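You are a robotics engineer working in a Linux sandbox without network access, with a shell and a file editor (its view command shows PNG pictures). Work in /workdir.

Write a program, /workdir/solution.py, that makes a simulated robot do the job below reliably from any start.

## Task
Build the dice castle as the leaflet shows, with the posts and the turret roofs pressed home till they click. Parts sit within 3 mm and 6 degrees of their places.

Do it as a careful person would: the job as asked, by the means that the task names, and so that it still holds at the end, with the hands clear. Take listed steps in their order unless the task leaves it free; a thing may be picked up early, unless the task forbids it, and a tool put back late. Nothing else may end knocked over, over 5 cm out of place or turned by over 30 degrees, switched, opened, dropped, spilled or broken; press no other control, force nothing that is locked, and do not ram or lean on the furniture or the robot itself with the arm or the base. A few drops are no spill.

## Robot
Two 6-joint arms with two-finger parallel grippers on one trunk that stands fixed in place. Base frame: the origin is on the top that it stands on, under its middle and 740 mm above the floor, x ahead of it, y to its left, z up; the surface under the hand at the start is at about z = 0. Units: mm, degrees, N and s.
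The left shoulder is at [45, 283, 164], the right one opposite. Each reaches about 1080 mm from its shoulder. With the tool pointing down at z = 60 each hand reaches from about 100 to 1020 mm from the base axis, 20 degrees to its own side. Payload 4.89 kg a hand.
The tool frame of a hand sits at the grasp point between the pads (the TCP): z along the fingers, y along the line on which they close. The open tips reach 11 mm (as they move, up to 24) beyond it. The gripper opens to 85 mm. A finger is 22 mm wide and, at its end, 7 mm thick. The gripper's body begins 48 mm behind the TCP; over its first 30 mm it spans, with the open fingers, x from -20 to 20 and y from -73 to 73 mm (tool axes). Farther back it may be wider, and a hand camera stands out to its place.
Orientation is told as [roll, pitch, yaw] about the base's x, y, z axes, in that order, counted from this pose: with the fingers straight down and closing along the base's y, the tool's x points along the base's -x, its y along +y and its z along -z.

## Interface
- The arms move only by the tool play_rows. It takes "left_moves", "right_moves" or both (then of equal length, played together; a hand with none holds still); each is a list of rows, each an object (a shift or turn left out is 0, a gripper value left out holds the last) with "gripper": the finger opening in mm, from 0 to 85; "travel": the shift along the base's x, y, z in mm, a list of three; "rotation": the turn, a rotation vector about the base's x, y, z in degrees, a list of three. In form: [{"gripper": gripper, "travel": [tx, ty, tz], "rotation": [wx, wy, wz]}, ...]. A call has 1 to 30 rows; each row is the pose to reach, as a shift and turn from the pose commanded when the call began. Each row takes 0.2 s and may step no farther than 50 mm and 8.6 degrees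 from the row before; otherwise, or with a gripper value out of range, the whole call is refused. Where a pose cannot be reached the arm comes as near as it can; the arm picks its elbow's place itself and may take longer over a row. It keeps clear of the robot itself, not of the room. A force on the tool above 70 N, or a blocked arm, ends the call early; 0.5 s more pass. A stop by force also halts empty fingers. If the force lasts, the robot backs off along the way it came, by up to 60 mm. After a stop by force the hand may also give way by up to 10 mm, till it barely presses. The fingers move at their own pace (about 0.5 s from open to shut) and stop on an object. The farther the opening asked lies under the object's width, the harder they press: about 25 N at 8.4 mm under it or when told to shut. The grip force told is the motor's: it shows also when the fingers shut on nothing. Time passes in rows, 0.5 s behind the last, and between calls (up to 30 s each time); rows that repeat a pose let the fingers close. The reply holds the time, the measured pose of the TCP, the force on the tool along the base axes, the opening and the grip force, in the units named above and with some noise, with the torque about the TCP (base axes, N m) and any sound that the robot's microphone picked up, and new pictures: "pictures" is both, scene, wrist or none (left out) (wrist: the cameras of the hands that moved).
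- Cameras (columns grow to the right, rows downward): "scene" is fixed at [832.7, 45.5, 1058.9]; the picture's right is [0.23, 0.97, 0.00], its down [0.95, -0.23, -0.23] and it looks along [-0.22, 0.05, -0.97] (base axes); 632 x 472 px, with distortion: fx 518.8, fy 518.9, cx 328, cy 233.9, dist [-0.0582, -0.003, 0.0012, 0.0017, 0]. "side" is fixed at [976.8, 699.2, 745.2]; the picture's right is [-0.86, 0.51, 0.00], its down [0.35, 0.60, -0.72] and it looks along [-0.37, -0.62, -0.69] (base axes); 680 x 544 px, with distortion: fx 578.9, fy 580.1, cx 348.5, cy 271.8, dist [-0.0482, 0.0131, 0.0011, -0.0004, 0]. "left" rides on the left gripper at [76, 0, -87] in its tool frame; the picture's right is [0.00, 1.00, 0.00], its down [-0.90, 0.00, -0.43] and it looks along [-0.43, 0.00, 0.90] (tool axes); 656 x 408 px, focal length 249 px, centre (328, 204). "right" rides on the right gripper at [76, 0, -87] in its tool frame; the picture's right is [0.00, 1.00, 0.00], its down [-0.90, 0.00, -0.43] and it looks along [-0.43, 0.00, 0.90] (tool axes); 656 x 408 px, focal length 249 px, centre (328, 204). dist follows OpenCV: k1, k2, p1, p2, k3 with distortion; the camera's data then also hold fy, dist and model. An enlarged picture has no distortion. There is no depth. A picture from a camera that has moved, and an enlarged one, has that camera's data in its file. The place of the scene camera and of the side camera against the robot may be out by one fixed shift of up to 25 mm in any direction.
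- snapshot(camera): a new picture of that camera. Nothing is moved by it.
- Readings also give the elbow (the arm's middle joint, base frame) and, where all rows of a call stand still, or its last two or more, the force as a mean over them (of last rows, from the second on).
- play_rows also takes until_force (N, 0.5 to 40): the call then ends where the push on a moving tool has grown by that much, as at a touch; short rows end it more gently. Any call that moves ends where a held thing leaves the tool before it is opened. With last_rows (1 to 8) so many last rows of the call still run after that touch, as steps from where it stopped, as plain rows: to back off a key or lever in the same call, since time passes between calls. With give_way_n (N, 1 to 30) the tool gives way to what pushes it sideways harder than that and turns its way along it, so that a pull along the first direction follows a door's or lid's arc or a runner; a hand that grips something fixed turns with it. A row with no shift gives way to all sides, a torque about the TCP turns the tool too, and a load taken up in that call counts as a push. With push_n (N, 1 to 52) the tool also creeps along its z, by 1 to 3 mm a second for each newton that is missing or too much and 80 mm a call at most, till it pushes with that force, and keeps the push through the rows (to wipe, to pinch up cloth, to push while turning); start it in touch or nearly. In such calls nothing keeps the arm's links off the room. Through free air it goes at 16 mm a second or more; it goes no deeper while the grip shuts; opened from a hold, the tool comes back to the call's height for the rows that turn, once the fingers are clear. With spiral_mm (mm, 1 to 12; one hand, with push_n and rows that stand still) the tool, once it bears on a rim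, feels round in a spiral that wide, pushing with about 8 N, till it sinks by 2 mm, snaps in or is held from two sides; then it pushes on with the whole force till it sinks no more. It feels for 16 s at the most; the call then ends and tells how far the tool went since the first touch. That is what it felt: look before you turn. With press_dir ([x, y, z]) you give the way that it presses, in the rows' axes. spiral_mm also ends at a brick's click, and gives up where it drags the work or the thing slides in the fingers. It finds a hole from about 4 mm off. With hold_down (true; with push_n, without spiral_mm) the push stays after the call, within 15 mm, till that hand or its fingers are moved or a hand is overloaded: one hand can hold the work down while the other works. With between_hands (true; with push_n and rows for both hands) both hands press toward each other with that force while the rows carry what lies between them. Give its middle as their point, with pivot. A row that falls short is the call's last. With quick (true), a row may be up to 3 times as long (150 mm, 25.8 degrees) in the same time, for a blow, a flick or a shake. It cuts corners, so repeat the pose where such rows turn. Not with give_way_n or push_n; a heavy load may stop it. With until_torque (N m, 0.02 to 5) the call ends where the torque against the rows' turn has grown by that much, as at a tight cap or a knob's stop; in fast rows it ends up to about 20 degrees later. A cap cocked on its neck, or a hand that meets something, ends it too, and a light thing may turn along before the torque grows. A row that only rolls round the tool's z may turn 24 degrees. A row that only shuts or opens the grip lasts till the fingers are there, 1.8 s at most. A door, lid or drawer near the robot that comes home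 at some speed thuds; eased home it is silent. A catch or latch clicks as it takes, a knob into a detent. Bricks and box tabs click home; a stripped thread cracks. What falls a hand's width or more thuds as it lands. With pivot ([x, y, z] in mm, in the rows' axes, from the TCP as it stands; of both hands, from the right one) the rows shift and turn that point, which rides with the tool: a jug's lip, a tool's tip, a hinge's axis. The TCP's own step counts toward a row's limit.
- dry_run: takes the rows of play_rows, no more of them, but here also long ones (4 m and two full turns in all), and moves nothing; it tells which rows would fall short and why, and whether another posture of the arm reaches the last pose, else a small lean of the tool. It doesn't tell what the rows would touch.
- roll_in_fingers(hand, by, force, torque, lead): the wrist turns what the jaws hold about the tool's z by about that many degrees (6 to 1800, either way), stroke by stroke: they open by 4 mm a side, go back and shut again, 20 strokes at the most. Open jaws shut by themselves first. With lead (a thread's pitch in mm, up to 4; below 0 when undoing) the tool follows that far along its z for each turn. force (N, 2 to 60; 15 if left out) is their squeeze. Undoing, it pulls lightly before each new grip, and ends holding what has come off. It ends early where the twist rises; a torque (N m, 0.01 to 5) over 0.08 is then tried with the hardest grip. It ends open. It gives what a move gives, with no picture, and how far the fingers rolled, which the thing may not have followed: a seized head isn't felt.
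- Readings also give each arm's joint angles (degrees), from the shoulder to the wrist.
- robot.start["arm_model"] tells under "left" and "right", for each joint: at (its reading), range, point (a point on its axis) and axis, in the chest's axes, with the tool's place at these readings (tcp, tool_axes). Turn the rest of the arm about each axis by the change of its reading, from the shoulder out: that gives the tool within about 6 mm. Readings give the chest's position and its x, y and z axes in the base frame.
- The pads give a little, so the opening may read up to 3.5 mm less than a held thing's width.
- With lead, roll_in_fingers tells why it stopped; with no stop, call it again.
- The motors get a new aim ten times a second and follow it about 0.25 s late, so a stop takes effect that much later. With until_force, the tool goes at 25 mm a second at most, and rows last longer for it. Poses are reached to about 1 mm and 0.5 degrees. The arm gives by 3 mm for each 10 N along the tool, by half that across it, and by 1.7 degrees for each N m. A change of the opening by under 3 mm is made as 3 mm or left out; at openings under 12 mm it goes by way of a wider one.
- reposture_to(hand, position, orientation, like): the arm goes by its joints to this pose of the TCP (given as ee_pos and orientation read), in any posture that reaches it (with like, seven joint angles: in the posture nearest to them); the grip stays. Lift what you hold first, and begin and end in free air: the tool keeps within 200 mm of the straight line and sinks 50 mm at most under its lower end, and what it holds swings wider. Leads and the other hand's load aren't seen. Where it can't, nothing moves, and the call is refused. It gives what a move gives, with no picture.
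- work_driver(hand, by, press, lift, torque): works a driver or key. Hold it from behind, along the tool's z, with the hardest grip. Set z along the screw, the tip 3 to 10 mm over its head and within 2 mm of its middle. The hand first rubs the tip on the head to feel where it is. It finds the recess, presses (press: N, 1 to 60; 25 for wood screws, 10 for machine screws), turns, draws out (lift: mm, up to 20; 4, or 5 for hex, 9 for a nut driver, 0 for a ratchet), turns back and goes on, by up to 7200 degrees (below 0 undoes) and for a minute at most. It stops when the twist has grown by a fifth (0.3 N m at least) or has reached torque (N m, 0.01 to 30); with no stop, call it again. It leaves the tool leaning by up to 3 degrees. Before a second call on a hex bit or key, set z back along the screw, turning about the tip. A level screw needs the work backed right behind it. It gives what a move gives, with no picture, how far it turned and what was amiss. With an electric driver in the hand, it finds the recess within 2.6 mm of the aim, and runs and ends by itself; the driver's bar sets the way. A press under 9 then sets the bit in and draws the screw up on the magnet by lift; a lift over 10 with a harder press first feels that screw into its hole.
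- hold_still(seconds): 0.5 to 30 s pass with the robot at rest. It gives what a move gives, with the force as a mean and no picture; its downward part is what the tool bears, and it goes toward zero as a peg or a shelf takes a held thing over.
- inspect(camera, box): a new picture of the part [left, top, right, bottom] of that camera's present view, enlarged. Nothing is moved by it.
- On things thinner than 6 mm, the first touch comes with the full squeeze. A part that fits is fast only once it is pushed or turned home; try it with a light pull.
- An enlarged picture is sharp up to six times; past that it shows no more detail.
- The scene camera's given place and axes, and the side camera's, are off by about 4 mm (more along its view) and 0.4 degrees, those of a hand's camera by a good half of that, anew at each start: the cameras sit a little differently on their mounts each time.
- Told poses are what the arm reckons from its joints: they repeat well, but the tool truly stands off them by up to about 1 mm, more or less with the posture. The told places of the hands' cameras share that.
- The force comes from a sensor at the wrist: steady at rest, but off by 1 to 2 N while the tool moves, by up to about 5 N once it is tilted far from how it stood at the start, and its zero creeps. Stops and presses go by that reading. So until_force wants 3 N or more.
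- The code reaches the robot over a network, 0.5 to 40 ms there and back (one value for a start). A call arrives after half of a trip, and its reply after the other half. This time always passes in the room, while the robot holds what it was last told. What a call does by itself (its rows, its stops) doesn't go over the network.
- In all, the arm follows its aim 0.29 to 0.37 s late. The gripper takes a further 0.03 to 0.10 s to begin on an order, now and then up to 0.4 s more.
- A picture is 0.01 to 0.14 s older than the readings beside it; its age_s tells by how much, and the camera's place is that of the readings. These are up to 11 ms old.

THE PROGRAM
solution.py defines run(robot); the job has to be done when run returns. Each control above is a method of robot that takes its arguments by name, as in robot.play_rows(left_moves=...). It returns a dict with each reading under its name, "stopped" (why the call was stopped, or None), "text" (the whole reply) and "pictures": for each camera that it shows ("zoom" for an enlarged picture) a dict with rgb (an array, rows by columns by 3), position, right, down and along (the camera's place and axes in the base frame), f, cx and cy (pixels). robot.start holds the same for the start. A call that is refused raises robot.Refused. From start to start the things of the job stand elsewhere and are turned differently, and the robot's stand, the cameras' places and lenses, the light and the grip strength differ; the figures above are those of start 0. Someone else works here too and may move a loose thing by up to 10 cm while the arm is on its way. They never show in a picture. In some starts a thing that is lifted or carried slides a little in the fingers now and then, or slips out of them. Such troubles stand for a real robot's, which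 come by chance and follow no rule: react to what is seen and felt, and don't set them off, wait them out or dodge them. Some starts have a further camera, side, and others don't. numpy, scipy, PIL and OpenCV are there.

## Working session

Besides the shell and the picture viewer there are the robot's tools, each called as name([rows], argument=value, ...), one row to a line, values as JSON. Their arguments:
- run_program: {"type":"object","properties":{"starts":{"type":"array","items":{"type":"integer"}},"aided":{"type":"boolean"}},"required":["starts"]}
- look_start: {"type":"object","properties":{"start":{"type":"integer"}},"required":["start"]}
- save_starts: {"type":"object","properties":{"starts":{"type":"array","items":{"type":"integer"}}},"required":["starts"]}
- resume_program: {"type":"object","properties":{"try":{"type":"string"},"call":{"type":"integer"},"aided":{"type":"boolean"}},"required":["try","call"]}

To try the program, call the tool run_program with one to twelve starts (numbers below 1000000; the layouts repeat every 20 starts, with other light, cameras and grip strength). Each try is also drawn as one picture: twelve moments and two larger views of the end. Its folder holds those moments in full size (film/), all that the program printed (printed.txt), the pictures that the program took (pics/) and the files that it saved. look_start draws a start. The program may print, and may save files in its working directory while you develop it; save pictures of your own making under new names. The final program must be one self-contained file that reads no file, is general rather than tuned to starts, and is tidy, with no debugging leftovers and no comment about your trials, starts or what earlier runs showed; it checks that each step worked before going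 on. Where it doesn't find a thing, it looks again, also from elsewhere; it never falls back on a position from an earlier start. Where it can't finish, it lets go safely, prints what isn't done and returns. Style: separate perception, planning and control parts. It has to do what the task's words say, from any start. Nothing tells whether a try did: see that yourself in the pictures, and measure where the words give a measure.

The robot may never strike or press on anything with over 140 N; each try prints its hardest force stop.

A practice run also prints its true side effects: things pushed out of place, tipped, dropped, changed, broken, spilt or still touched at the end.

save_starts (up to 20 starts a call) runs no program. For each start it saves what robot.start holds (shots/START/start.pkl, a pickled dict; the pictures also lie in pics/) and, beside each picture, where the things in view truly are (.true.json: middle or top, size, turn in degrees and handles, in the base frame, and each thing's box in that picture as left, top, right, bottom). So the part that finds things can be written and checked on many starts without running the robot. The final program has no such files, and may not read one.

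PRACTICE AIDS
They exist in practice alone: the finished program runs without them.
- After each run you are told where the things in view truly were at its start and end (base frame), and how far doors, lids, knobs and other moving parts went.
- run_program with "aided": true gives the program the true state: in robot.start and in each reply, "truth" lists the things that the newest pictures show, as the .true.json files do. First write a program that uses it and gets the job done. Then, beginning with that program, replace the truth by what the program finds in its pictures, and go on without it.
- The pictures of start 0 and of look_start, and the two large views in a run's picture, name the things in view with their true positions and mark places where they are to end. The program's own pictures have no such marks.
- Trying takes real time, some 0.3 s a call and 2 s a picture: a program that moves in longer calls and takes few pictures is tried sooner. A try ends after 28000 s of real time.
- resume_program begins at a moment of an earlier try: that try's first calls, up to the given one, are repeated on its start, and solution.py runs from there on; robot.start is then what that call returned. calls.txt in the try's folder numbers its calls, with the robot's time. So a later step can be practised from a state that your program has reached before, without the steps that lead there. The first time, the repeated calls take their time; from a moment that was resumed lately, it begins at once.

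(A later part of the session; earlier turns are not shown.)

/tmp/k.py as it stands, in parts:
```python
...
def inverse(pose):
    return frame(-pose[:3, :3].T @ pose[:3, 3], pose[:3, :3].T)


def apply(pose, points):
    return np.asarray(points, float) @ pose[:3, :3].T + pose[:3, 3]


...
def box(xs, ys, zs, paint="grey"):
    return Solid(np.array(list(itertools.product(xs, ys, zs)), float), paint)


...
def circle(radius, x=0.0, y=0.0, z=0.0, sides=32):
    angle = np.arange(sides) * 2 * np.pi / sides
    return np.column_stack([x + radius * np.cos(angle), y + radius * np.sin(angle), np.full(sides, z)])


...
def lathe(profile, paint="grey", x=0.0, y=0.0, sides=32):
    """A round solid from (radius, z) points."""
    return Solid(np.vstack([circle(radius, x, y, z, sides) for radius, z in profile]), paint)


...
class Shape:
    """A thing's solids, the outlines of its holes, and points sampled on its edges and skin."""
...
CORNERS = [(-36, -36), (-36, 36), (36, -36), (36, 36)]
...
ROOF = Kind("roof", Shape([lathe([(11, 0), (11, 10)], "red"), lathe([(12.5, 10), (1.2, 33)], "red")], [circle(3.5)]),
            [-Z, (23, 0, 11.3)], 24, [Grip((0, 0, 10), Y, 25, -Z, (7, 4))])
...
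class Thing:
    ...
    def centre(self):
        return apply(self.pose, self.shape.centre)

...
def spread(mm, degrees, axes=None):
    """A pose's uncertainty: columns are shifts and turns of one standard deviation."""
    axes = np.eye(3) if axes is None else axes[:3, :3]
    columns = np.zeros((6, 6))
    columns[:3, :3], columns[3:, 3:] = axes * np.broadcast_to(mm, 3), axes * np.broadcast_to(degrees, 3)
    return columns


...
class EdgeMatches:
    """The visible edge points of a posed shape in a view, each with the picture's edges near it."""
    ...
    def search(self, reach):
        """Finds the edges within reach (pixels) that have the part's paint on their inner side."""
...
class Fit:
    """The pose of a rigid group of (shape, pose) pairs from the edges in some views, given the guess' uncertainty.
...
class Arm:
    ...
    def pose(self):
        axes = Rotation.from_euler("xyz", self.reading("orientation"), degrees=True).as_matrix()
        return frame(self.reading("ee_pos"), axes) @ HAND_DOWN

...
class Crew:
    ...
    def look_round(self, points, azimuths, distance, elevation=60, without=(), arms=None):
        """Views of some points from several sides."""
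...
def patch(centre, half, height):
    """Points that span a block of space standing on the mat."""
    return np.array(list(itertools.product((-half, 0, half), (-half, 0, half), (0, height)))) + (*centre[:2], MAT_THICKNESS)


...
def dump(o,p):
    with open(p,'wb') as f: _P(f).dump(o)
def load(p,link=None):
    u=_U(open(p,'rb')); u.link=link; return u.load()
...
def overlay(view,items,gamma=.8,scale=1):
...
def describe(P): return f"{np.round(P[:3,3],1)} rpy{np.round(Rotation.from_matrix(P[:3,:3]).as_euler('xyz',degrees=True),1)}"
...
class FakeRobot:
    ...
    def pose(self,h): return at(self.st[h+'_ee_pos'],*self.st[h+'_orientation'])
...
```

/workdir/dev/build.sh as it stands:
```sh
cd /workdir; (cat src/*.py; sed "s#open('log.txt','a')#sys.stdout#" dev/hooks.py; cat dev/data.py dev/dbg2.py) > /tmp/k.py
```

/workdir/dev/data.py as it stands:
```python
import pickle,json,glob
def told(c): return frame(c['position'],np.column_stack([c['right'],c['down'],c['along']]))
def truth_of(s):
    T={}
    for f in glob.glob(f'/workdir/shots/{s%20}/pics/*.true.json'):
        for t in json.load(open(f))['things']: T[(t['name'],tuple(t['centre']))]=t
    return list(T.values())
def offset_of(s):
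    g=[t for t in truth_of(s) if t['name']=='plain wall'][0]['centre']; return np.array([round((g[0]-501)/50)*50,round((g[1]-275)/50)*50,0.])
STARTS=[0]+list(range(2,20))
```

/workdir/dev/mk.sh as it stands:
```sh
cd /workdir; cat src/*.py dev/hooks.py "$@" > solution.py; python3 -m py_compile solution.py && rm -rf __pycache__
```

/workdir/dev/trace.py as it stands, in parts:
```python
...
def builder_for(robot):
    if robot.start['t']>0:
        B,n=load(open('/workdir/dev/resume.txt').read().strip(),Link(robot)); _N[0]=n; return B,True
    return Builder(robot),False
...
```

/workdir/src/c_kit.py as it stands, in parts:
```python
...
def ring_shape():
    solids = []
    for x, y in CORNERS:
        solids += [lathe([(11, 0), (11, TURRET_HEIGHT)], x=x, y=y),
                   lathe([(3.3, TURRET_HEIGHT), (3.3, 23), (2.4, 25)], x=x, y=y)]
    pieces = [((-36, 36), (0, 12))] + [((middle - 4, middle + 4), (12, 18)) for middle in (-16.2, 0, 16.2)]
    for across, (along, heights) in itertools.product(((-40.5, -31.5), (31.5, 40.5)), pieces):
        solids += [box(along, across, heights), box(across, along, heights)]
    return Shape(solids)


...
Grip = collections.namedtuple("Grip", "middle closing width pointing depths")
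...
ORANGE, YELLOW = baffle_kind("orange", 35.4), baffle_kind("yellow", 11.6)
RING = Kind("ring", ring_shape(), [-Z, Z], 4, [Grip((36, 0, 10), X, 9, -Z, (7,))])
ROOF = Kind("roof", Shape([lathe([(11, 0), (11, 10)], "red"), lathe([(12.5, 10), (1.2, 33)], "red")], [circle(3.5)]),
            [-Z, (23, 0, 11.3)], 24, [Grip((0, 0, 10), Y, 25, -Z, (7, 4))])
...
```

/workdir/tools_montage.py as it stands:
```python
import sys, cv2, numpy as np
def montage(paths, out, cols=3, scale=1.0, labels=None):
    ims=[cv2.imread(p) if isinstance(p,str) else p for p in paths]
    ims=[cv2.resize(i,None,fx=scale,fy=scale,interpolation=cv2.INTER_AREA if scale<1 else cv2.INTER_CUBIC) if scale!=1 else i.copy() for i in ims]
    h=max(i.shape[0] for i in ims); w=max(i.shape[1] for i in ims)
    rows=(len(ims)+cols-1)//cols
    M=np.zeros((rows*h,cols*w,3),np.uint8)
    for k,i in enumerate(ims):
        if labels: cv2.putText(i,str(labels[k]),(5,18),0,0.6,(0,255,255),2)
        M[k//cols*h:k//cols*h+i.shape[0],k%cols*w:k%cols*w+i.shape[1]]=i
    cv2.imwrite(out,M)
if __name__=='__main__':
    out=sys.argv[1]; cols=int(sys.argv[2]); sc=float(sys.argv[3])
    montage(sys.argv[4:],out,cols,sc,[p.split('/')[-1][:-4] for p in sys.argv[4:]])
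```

View /workdir/m1.png

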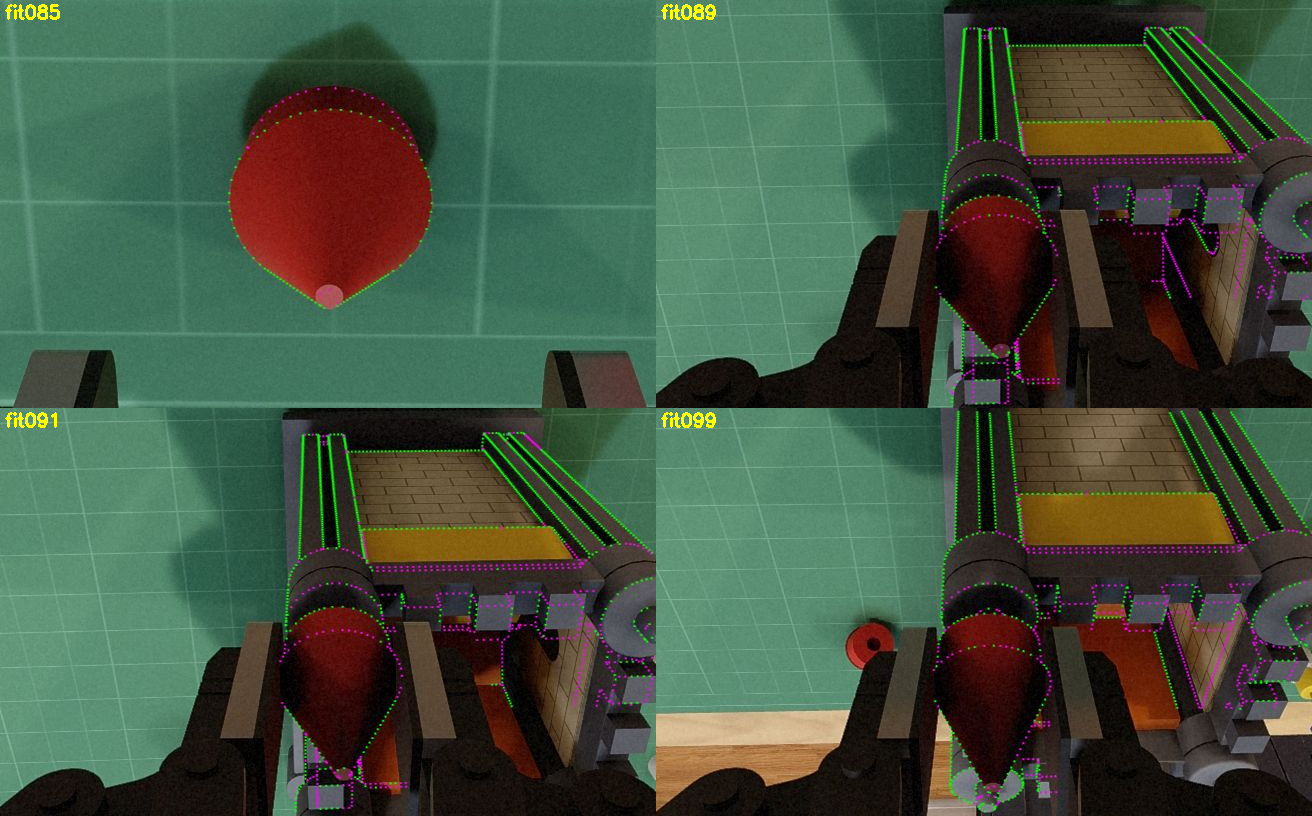

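View /workdir/m2.png

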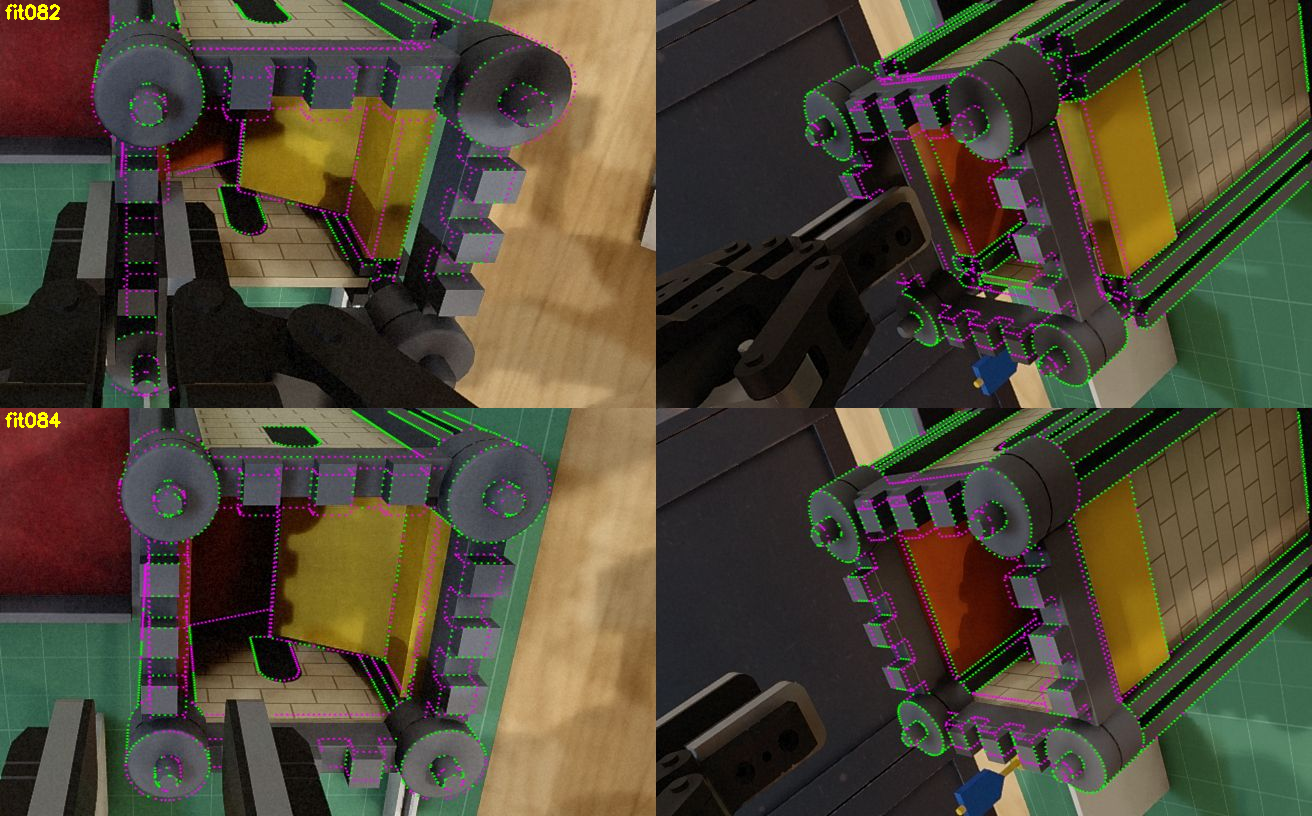

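```bash
cd /workdir; grep STATE runs/010_start5/log.txt | tail -2; cat > dev/r3.py <<'E'

def run(robot):
    B,resumed=builder_for(robot); crew=B.crew; sc=B.scene
    ring=sc.castle[-1]; D={}
    D['ring']=crew.look_round(apply(ring.pose,ring.shape.vertices),(0,60,120,240,300),170,45,without=[ring])+crew.look_round(apply(ring.pose,ring.shape.vertices),(0,),170,76,without=[ring])+crew.look_round(apply(ring.pose,ring.shape.vertices),(50,310),190,10,without=[ring])
    pts=apply(ring.pose,patch((36,36),14,22)+(0,0,2))
    D['peg']=crew.look_round(pts,(20,90),130,15,without=[ring])
    for k,t in enumerate([t for t in sc.loose if t.kind is ROOF]):
        if t.centre[0]<600: continue
        pts=apply(t.pose,t.shape.vertices)
        ax=-t.pose[:3,2]; az=np.degrees(np.arctan2(ax[1],ax[0]))
        D[f'roof{k}']=crew.look_round(pts,(az,az+90,az+200),135,38,without=[t])
    dump((sc,D),'close.pkl'); print({k:len(v) for k,v in D.items()})
E
echo /workdir/runs/010_start5/state_12.pkl > dev/resume.txt; sh dev/mk.sh dev/trace.py dev/r3.py
```

```text
[  398] STATE 11 call 352 t 598.4
[  435] STATE 12 call 392 t 661.2
```

resume_program(try="010_start5", call=392, aided=true)

```text
start 5: the program ran to its end; ended at 797 s after 49 calls; force stops 0; side effects: none; picture: runs/011_start5/film.png
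truly, at the start (base frame, mm): dice ramp middle [615.0, -265.0, 26.0], turned 90.0 degrees; battlement ring middle [591.0, -165.0, 19.0], turned 17.0 degrees; gate wall middle [501.0, 175.0, 56.0], turned 90.0 degrees; plain wall middle [501.0, 275.0, 56.0], turned 90.0 degrees; window wall middle [530.0, 359.0, 62.0], turned -180.0 degrees; window wall middle [530.0, 419.0, 62.0], turned -180.0 degrees; orange baffle middle [634.0, 175.0, 46.0], turned 90.0 degrees; yellow baffle middle [631.0, 285.0, 58.0], turned 90.0 degrees; banner middle [730.0, 185.0, 44.0], turned 90.0 degrees; banner middle [730.0, 285.0, 44.0], turned 90.0 degrees; corner post middle [500.0, -95.0, 71.0], turned 90.0 degrees; corner post middle [500.0, -160.0, 71.0], turned 90.0 degrees; corner post middle [500.0, -225.0, 71.0], turned 90.0 degrees; corner post middle [500.0, -290.0, 71.0], turned 90.0 degrees; turret roof middle [708.0, -66.0, 14.0], turned -6.0 degrees; turret roof middle [410.0, -171.0, 8.0], turned -36.0 degrees
truly, at the end (base frame, mm): dice ramp middle [582.0, 35.0, 29.0], turned 90.0 degrees; battlement ring middle [582.0, 36.0, 145.0], turned 0.0 degrees; gate wall middle [618.0, 35.0, 70.0], turned 90.0 degrees; plain wall middle [546.0, 36.0, 70.0], turned 90.0 degrees; window wall middle [582.0, 71.0, 76.0], turned 179.0 degrees; window wall middle [582.0, -1.0, 76.0], turned -180.0 degrees; orange baffle middle [601.0, 35.0, 98.0], turned 90.0 degrees; yellow baffle middle [563.0, 35.0, 109.0], turned 90.0 degrees; banner middle [729.0, 185.0, 44.0], turned 90.0 degrees; banner middle [729.0, 285.0, 44.0], turned 90.0 degrees; corner post middle [546.0, -1.0, 75.0], turned 88.0 degrees; corner post middle [546.0, 71.0, 75.0], turned 90.0 degrees; corner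 post middle [618.0, 71.0, 75.0], turned 90.0 degrees; corner post middle [618.0, -1.0, 75.0], turned 91.0 degrees; turret roof middle [708.0, -66.0, 14.0], turned -6.0 degrees; turret roof middle [410.0, -171.0, 8.0], turned -36.0 degrees
{'ring': 8, 'peg': 2, 'roof0': 3, 'roof1': 3, 'roof2': 3}
```

```bash
cd /workdir; sh dev/build.sh; cat > /tmp/v1.py <<'E'
exec(open('/tmp/k.py').read())
sc,D=load('/workdir/runs/011_start5/close.pkl')
g=lambda v:np.uint8(255*(v.rgb[...,::-1]/255.)**.6)
montage([g(v) for v in D['ring'][5:]+D['peg']+D['roof0'][:1]+D['roof1'][:2]],'/workdir/m1.png',2,1)
E
python3 /tmp/v1.py
```

```text
(no output)
```

View /workdir/m1.png

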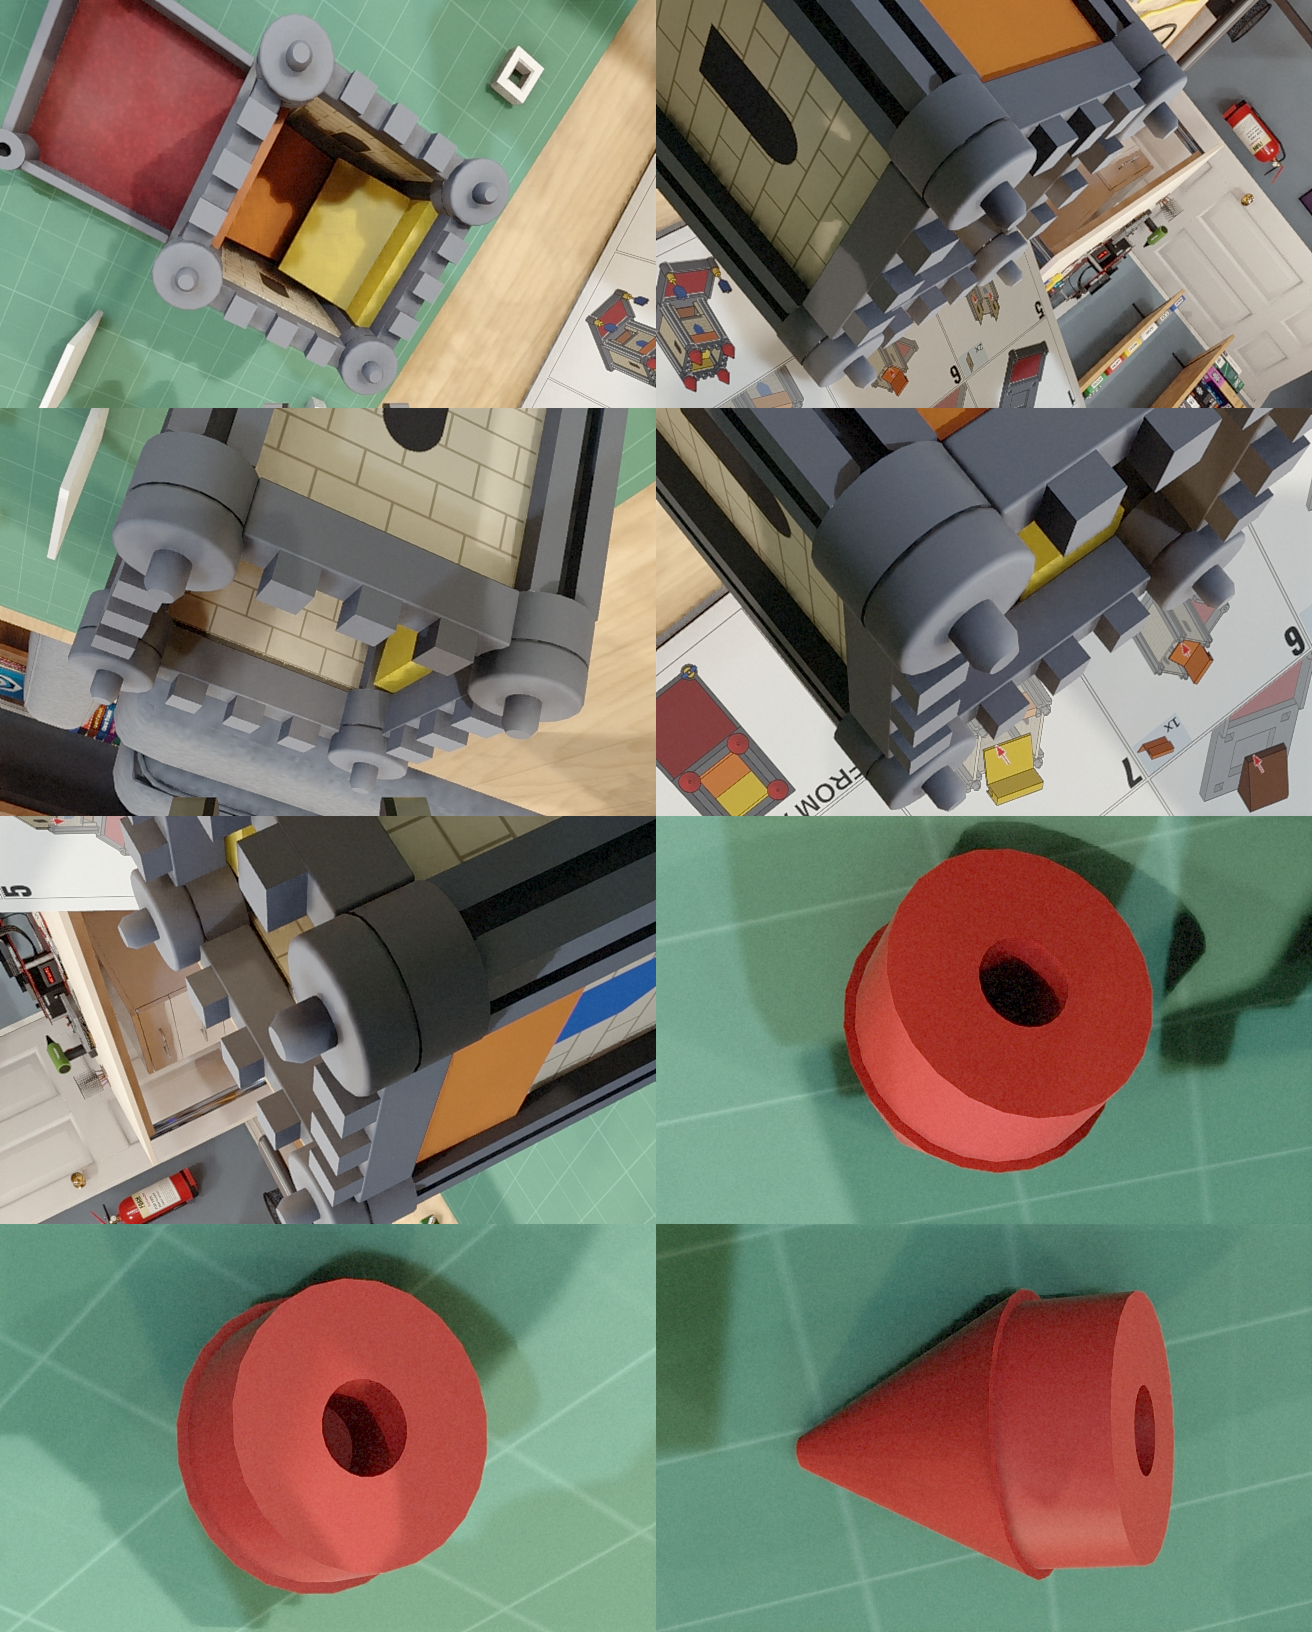

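```bash
cd /workdir; cat > dev/shapefit.py <<'E'
def shape_fit(make,P,sets,rounds=4,step=.6):
    """sets: list of (pose, views, others)."""
    P=dict(P)
    def poses(shape):
        out=[]
        for i,(pose,views,others) in enumerate(sets):
            f=Fit([(shape,pose)],spread(1.5,1.5),views,others,(1,.3,0)); sets[i]=(f.pose,views,others)
            for v in views:
                g=Fit([(shape,f.pose)],spread(.4,.25),[v],others,(.6,0)); out.append((g.pose,v,others,g.support))
        return out
    def score(shape,PV,w):
        tot=n=0
        for pose,v,others,_ in PV:
            m=EdgeMatches(shape,pose,v,others,1500)
            if not m.count: continue
            m.search(12); tot+=np.sum(np.max(m.strength/(1+(m.offsets/w)**2),axis=1)); n+=m.count
        return tot/n
    for r in range(rounds):
        PV=poses(make(**P)); w=3 if r<2 else 1.5
        for k in P:
            vals=P[k]+np.array([-2,-1,0,1,2])*step
            P[k]=round(float(vals[np.argmax([score(make(**{**P,k:v}),PV,w) for v in vals])]),2)
        print(r,'sup %.2f'%np.mean([p[3] for p in PV]),P,flush=True); step*=.6
    return P,poses(make(**P))
E
cat > /tmp/s1.py <<'E'
exec(open('/tmp/k.py').read()); exec(open('/workdir/dev/shapefit.py').read())
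sc,D=load('/workdir/runs/011_start5/close.pkl')
if sys.argv[1]=='ring':
    def make(R,H,pr,ph,tr,th,i,o,bh,mh,mw,mp,mi):
        solids=[]
        for x,y in CORNERS: solids+=[lathe([(R,0),(R,H)],x=x,y=y),lathe([(pr,H),(pr,ph),(tr,th)],x=x,y=y)]
        for s in(-1,1):
            for along,across,h in [((-36,36),(s*i,s*o),(0,bh))]+[((m-mw,m+mw),(s*mi,s*o),(bh,mh)) for m in(-mp,0,mp)]:
                solids+=[box(along,across,h),box(across,along,h)]
        return Shape(solids)
    P,PV=shape_fit(make,dict(i=34,o=43,mi=35.5,bh=10,mh=17,mw=4,mp=16.2,R=11,H=18,pr=3.3,ph=23,tr=2.0,th=25),[(sc.castle[-1].pose,D['ring']+D['peg'],sc.castle[:-1])])
    print(describe(inverse(sc.castle[0].pose)@PV[0][0]))
    montage([overlay(v,[(make(**P),p)],.6) for p,v,o,_ in (PV[5],PV[7],PV[8],PV[9])],'/workdir/m1.png',2,1)
else:
    def make(R,H,E,T,t,h): return Shape([lathe([(R,0),(R,H)],'red'),lathe([(E,H),(t,T)],'red')],[circle(h)])
    roofs=[t for t in sc.loose if t.kind is ROOF]
    P,PV=shape_fit(make,dict(R=11,H=10,E=12.5,T=33,t=1.2,h=3.5),[(roofs[k].pose,D[f'roof{k}'],[]) for k in range(4) if f'roof{k}' in D],step=.3)
    montage([overlay(v,[(make(**P),p)],.6) for p,v,o,_ in (PV[0],PV[4],PV[6],PV[7])],'/workdir/m2.png',2,1)
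E
export OPENBLAS_NUM_THREADS=1; (python3 /tmp/s1.py ring > /tmp/o1 2>&1 &  python3 /tmp/s1.py roof > /tmp/o2 2>&1; wait); cat /tmp/o1 /tmp/o2
```

```text
0 sup 0.46 {'i': 34.6, 'o': 43.0, 'mi': 34.3, 'bh': 11.2, 'mh': 17.6, 'mw': 4.0, 'mp': 16.2, 'R': 11.0, 'H': 17.4, 'pr': 3.3, 'ph': 23.6, 'tr': 2.0, 'th': 23.8}
1 sup 0.77 {'i': 34.24, 'o': 43.0, 'mi': 33.94, 'bh': 11.56, 'mh': 17.6, 'mw': 4.0, 'mp': 16.2, 'R': 11.0, 'H': 17.4, 'pr': 3.3, 'ph': 23.6, 'tr': 1.28, 'th': 23.08}
2 sup 0.81 {'i': 34.24, 'o': 43.0, 'mi': 33.94, 'bh': 11.56, 'mh': 17.6, 'mw': 4.0, 'mp': 15.98, 'R': 11.0, 'H': 17.4, 'pr': 3.3, 'ph': 23.6, 'tr': 0.85, 'th': 22.65}
3 sup 0.81 {'i': 34.24, 'o': 43.0, 'mi': 33.94, 'bh': 11.56, 'mh': 17.6, 'mw': 4.0, 'mp': 15.98, 'R': 11.0, 'H': 17.27, 'pr': 3.3, 'ph': 23.6, 'tr': 0.59, 'th': 22.39}
[ -0.5   0.  111.9] rpy[-0.   0.1 -0.1]
0 sup 0.55 {'R': 11.3, 'H': 10.0, 'E': 12.5, 'T': 33.0, 't': 1.2, 'h': 3.8}
1 sup 0.78 {'R': 11.48, 'H': 10.0, 'E': 12.5, 'T': 33.18, 't': 1.2, 'h': 3.8}
2 sup 0.89 {'R': 11.48, 'H': 10.0, 'E': 12.5, 'T': 33.29, 't': 1.31, 'h': 3.8}
3 sup 0.94 {'R': 11.48, 'H': 10.0, 'E': 12.5, 'T': 33.29, 't': 1.31, 'h': 3.8}
```

View /workdir/m1.png

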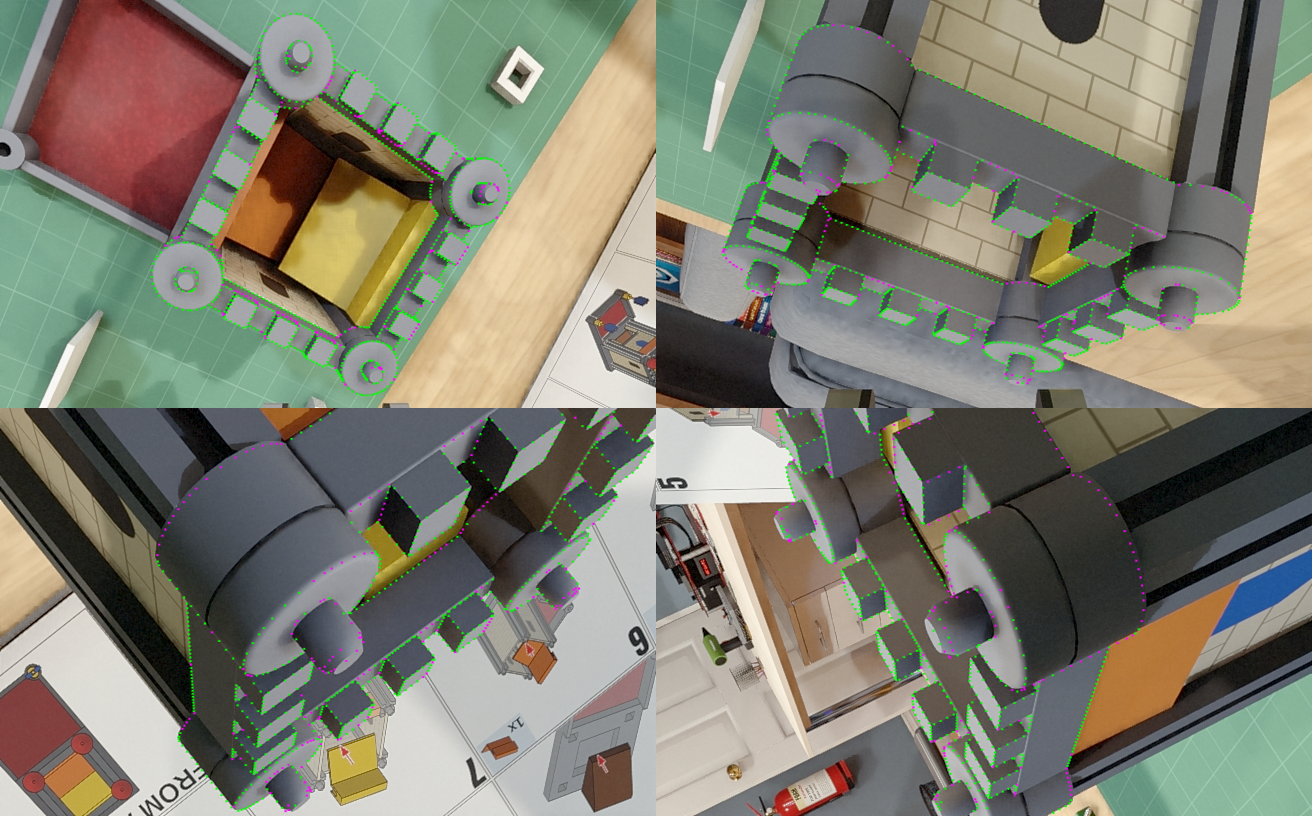

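```bash
cd /workdir; python3 - <<'E'
import cv2
im=cv2.imread('runs/010_start7/film.png'); cv2.imwrite('m1.png',im[600:])
E
python3 - <<'E'
p='/workdir/src/c_kit.py'; s=open(p).read()
s=s.replace("(3.3, 23), (2.4, 25)]","(3.3, 23), (2, 25)]").replace("(-16.2, 0, 16.2)","(-16, 0, 16)").replace("((-40.5, -31.5), (31.5, 40.5))","((-43, -34), (34, 43))")
s=s.replace("Grip((36, 0, 10), X, 9","Grip((38.5, 0, 10), X, 9").replace('lathe([(11, 0), (11, 10)], "red"), lathe([(12.5, 10), (1.2, 33)], "red")], [circle(3.5)]','lathe([(11.5, 0), (11.5, 10)], "red"), lathe([(12.5, 10), (1.3, 33.2)], "red")], [circle(3.8)]')
open(p,'w').write(s)
E
grep -n "ROOF = " -A2 src/c_kit.py
```

```text
125:ROOF = Kind("roof", Shape([lathe([(11.5, 0), (11.5, 10)], "red"), lathe([(12.5, 10), (1.3, 33.2)], "red")], [circle(3.8)]),
126-            [-Z, (23, 0, 11.3)], 24, [Grip((0, 0, 10), Y, 25, -Z, (7, 4))])
127-BANNER = Kind("banner", banner_shape(), [X], 2,
```

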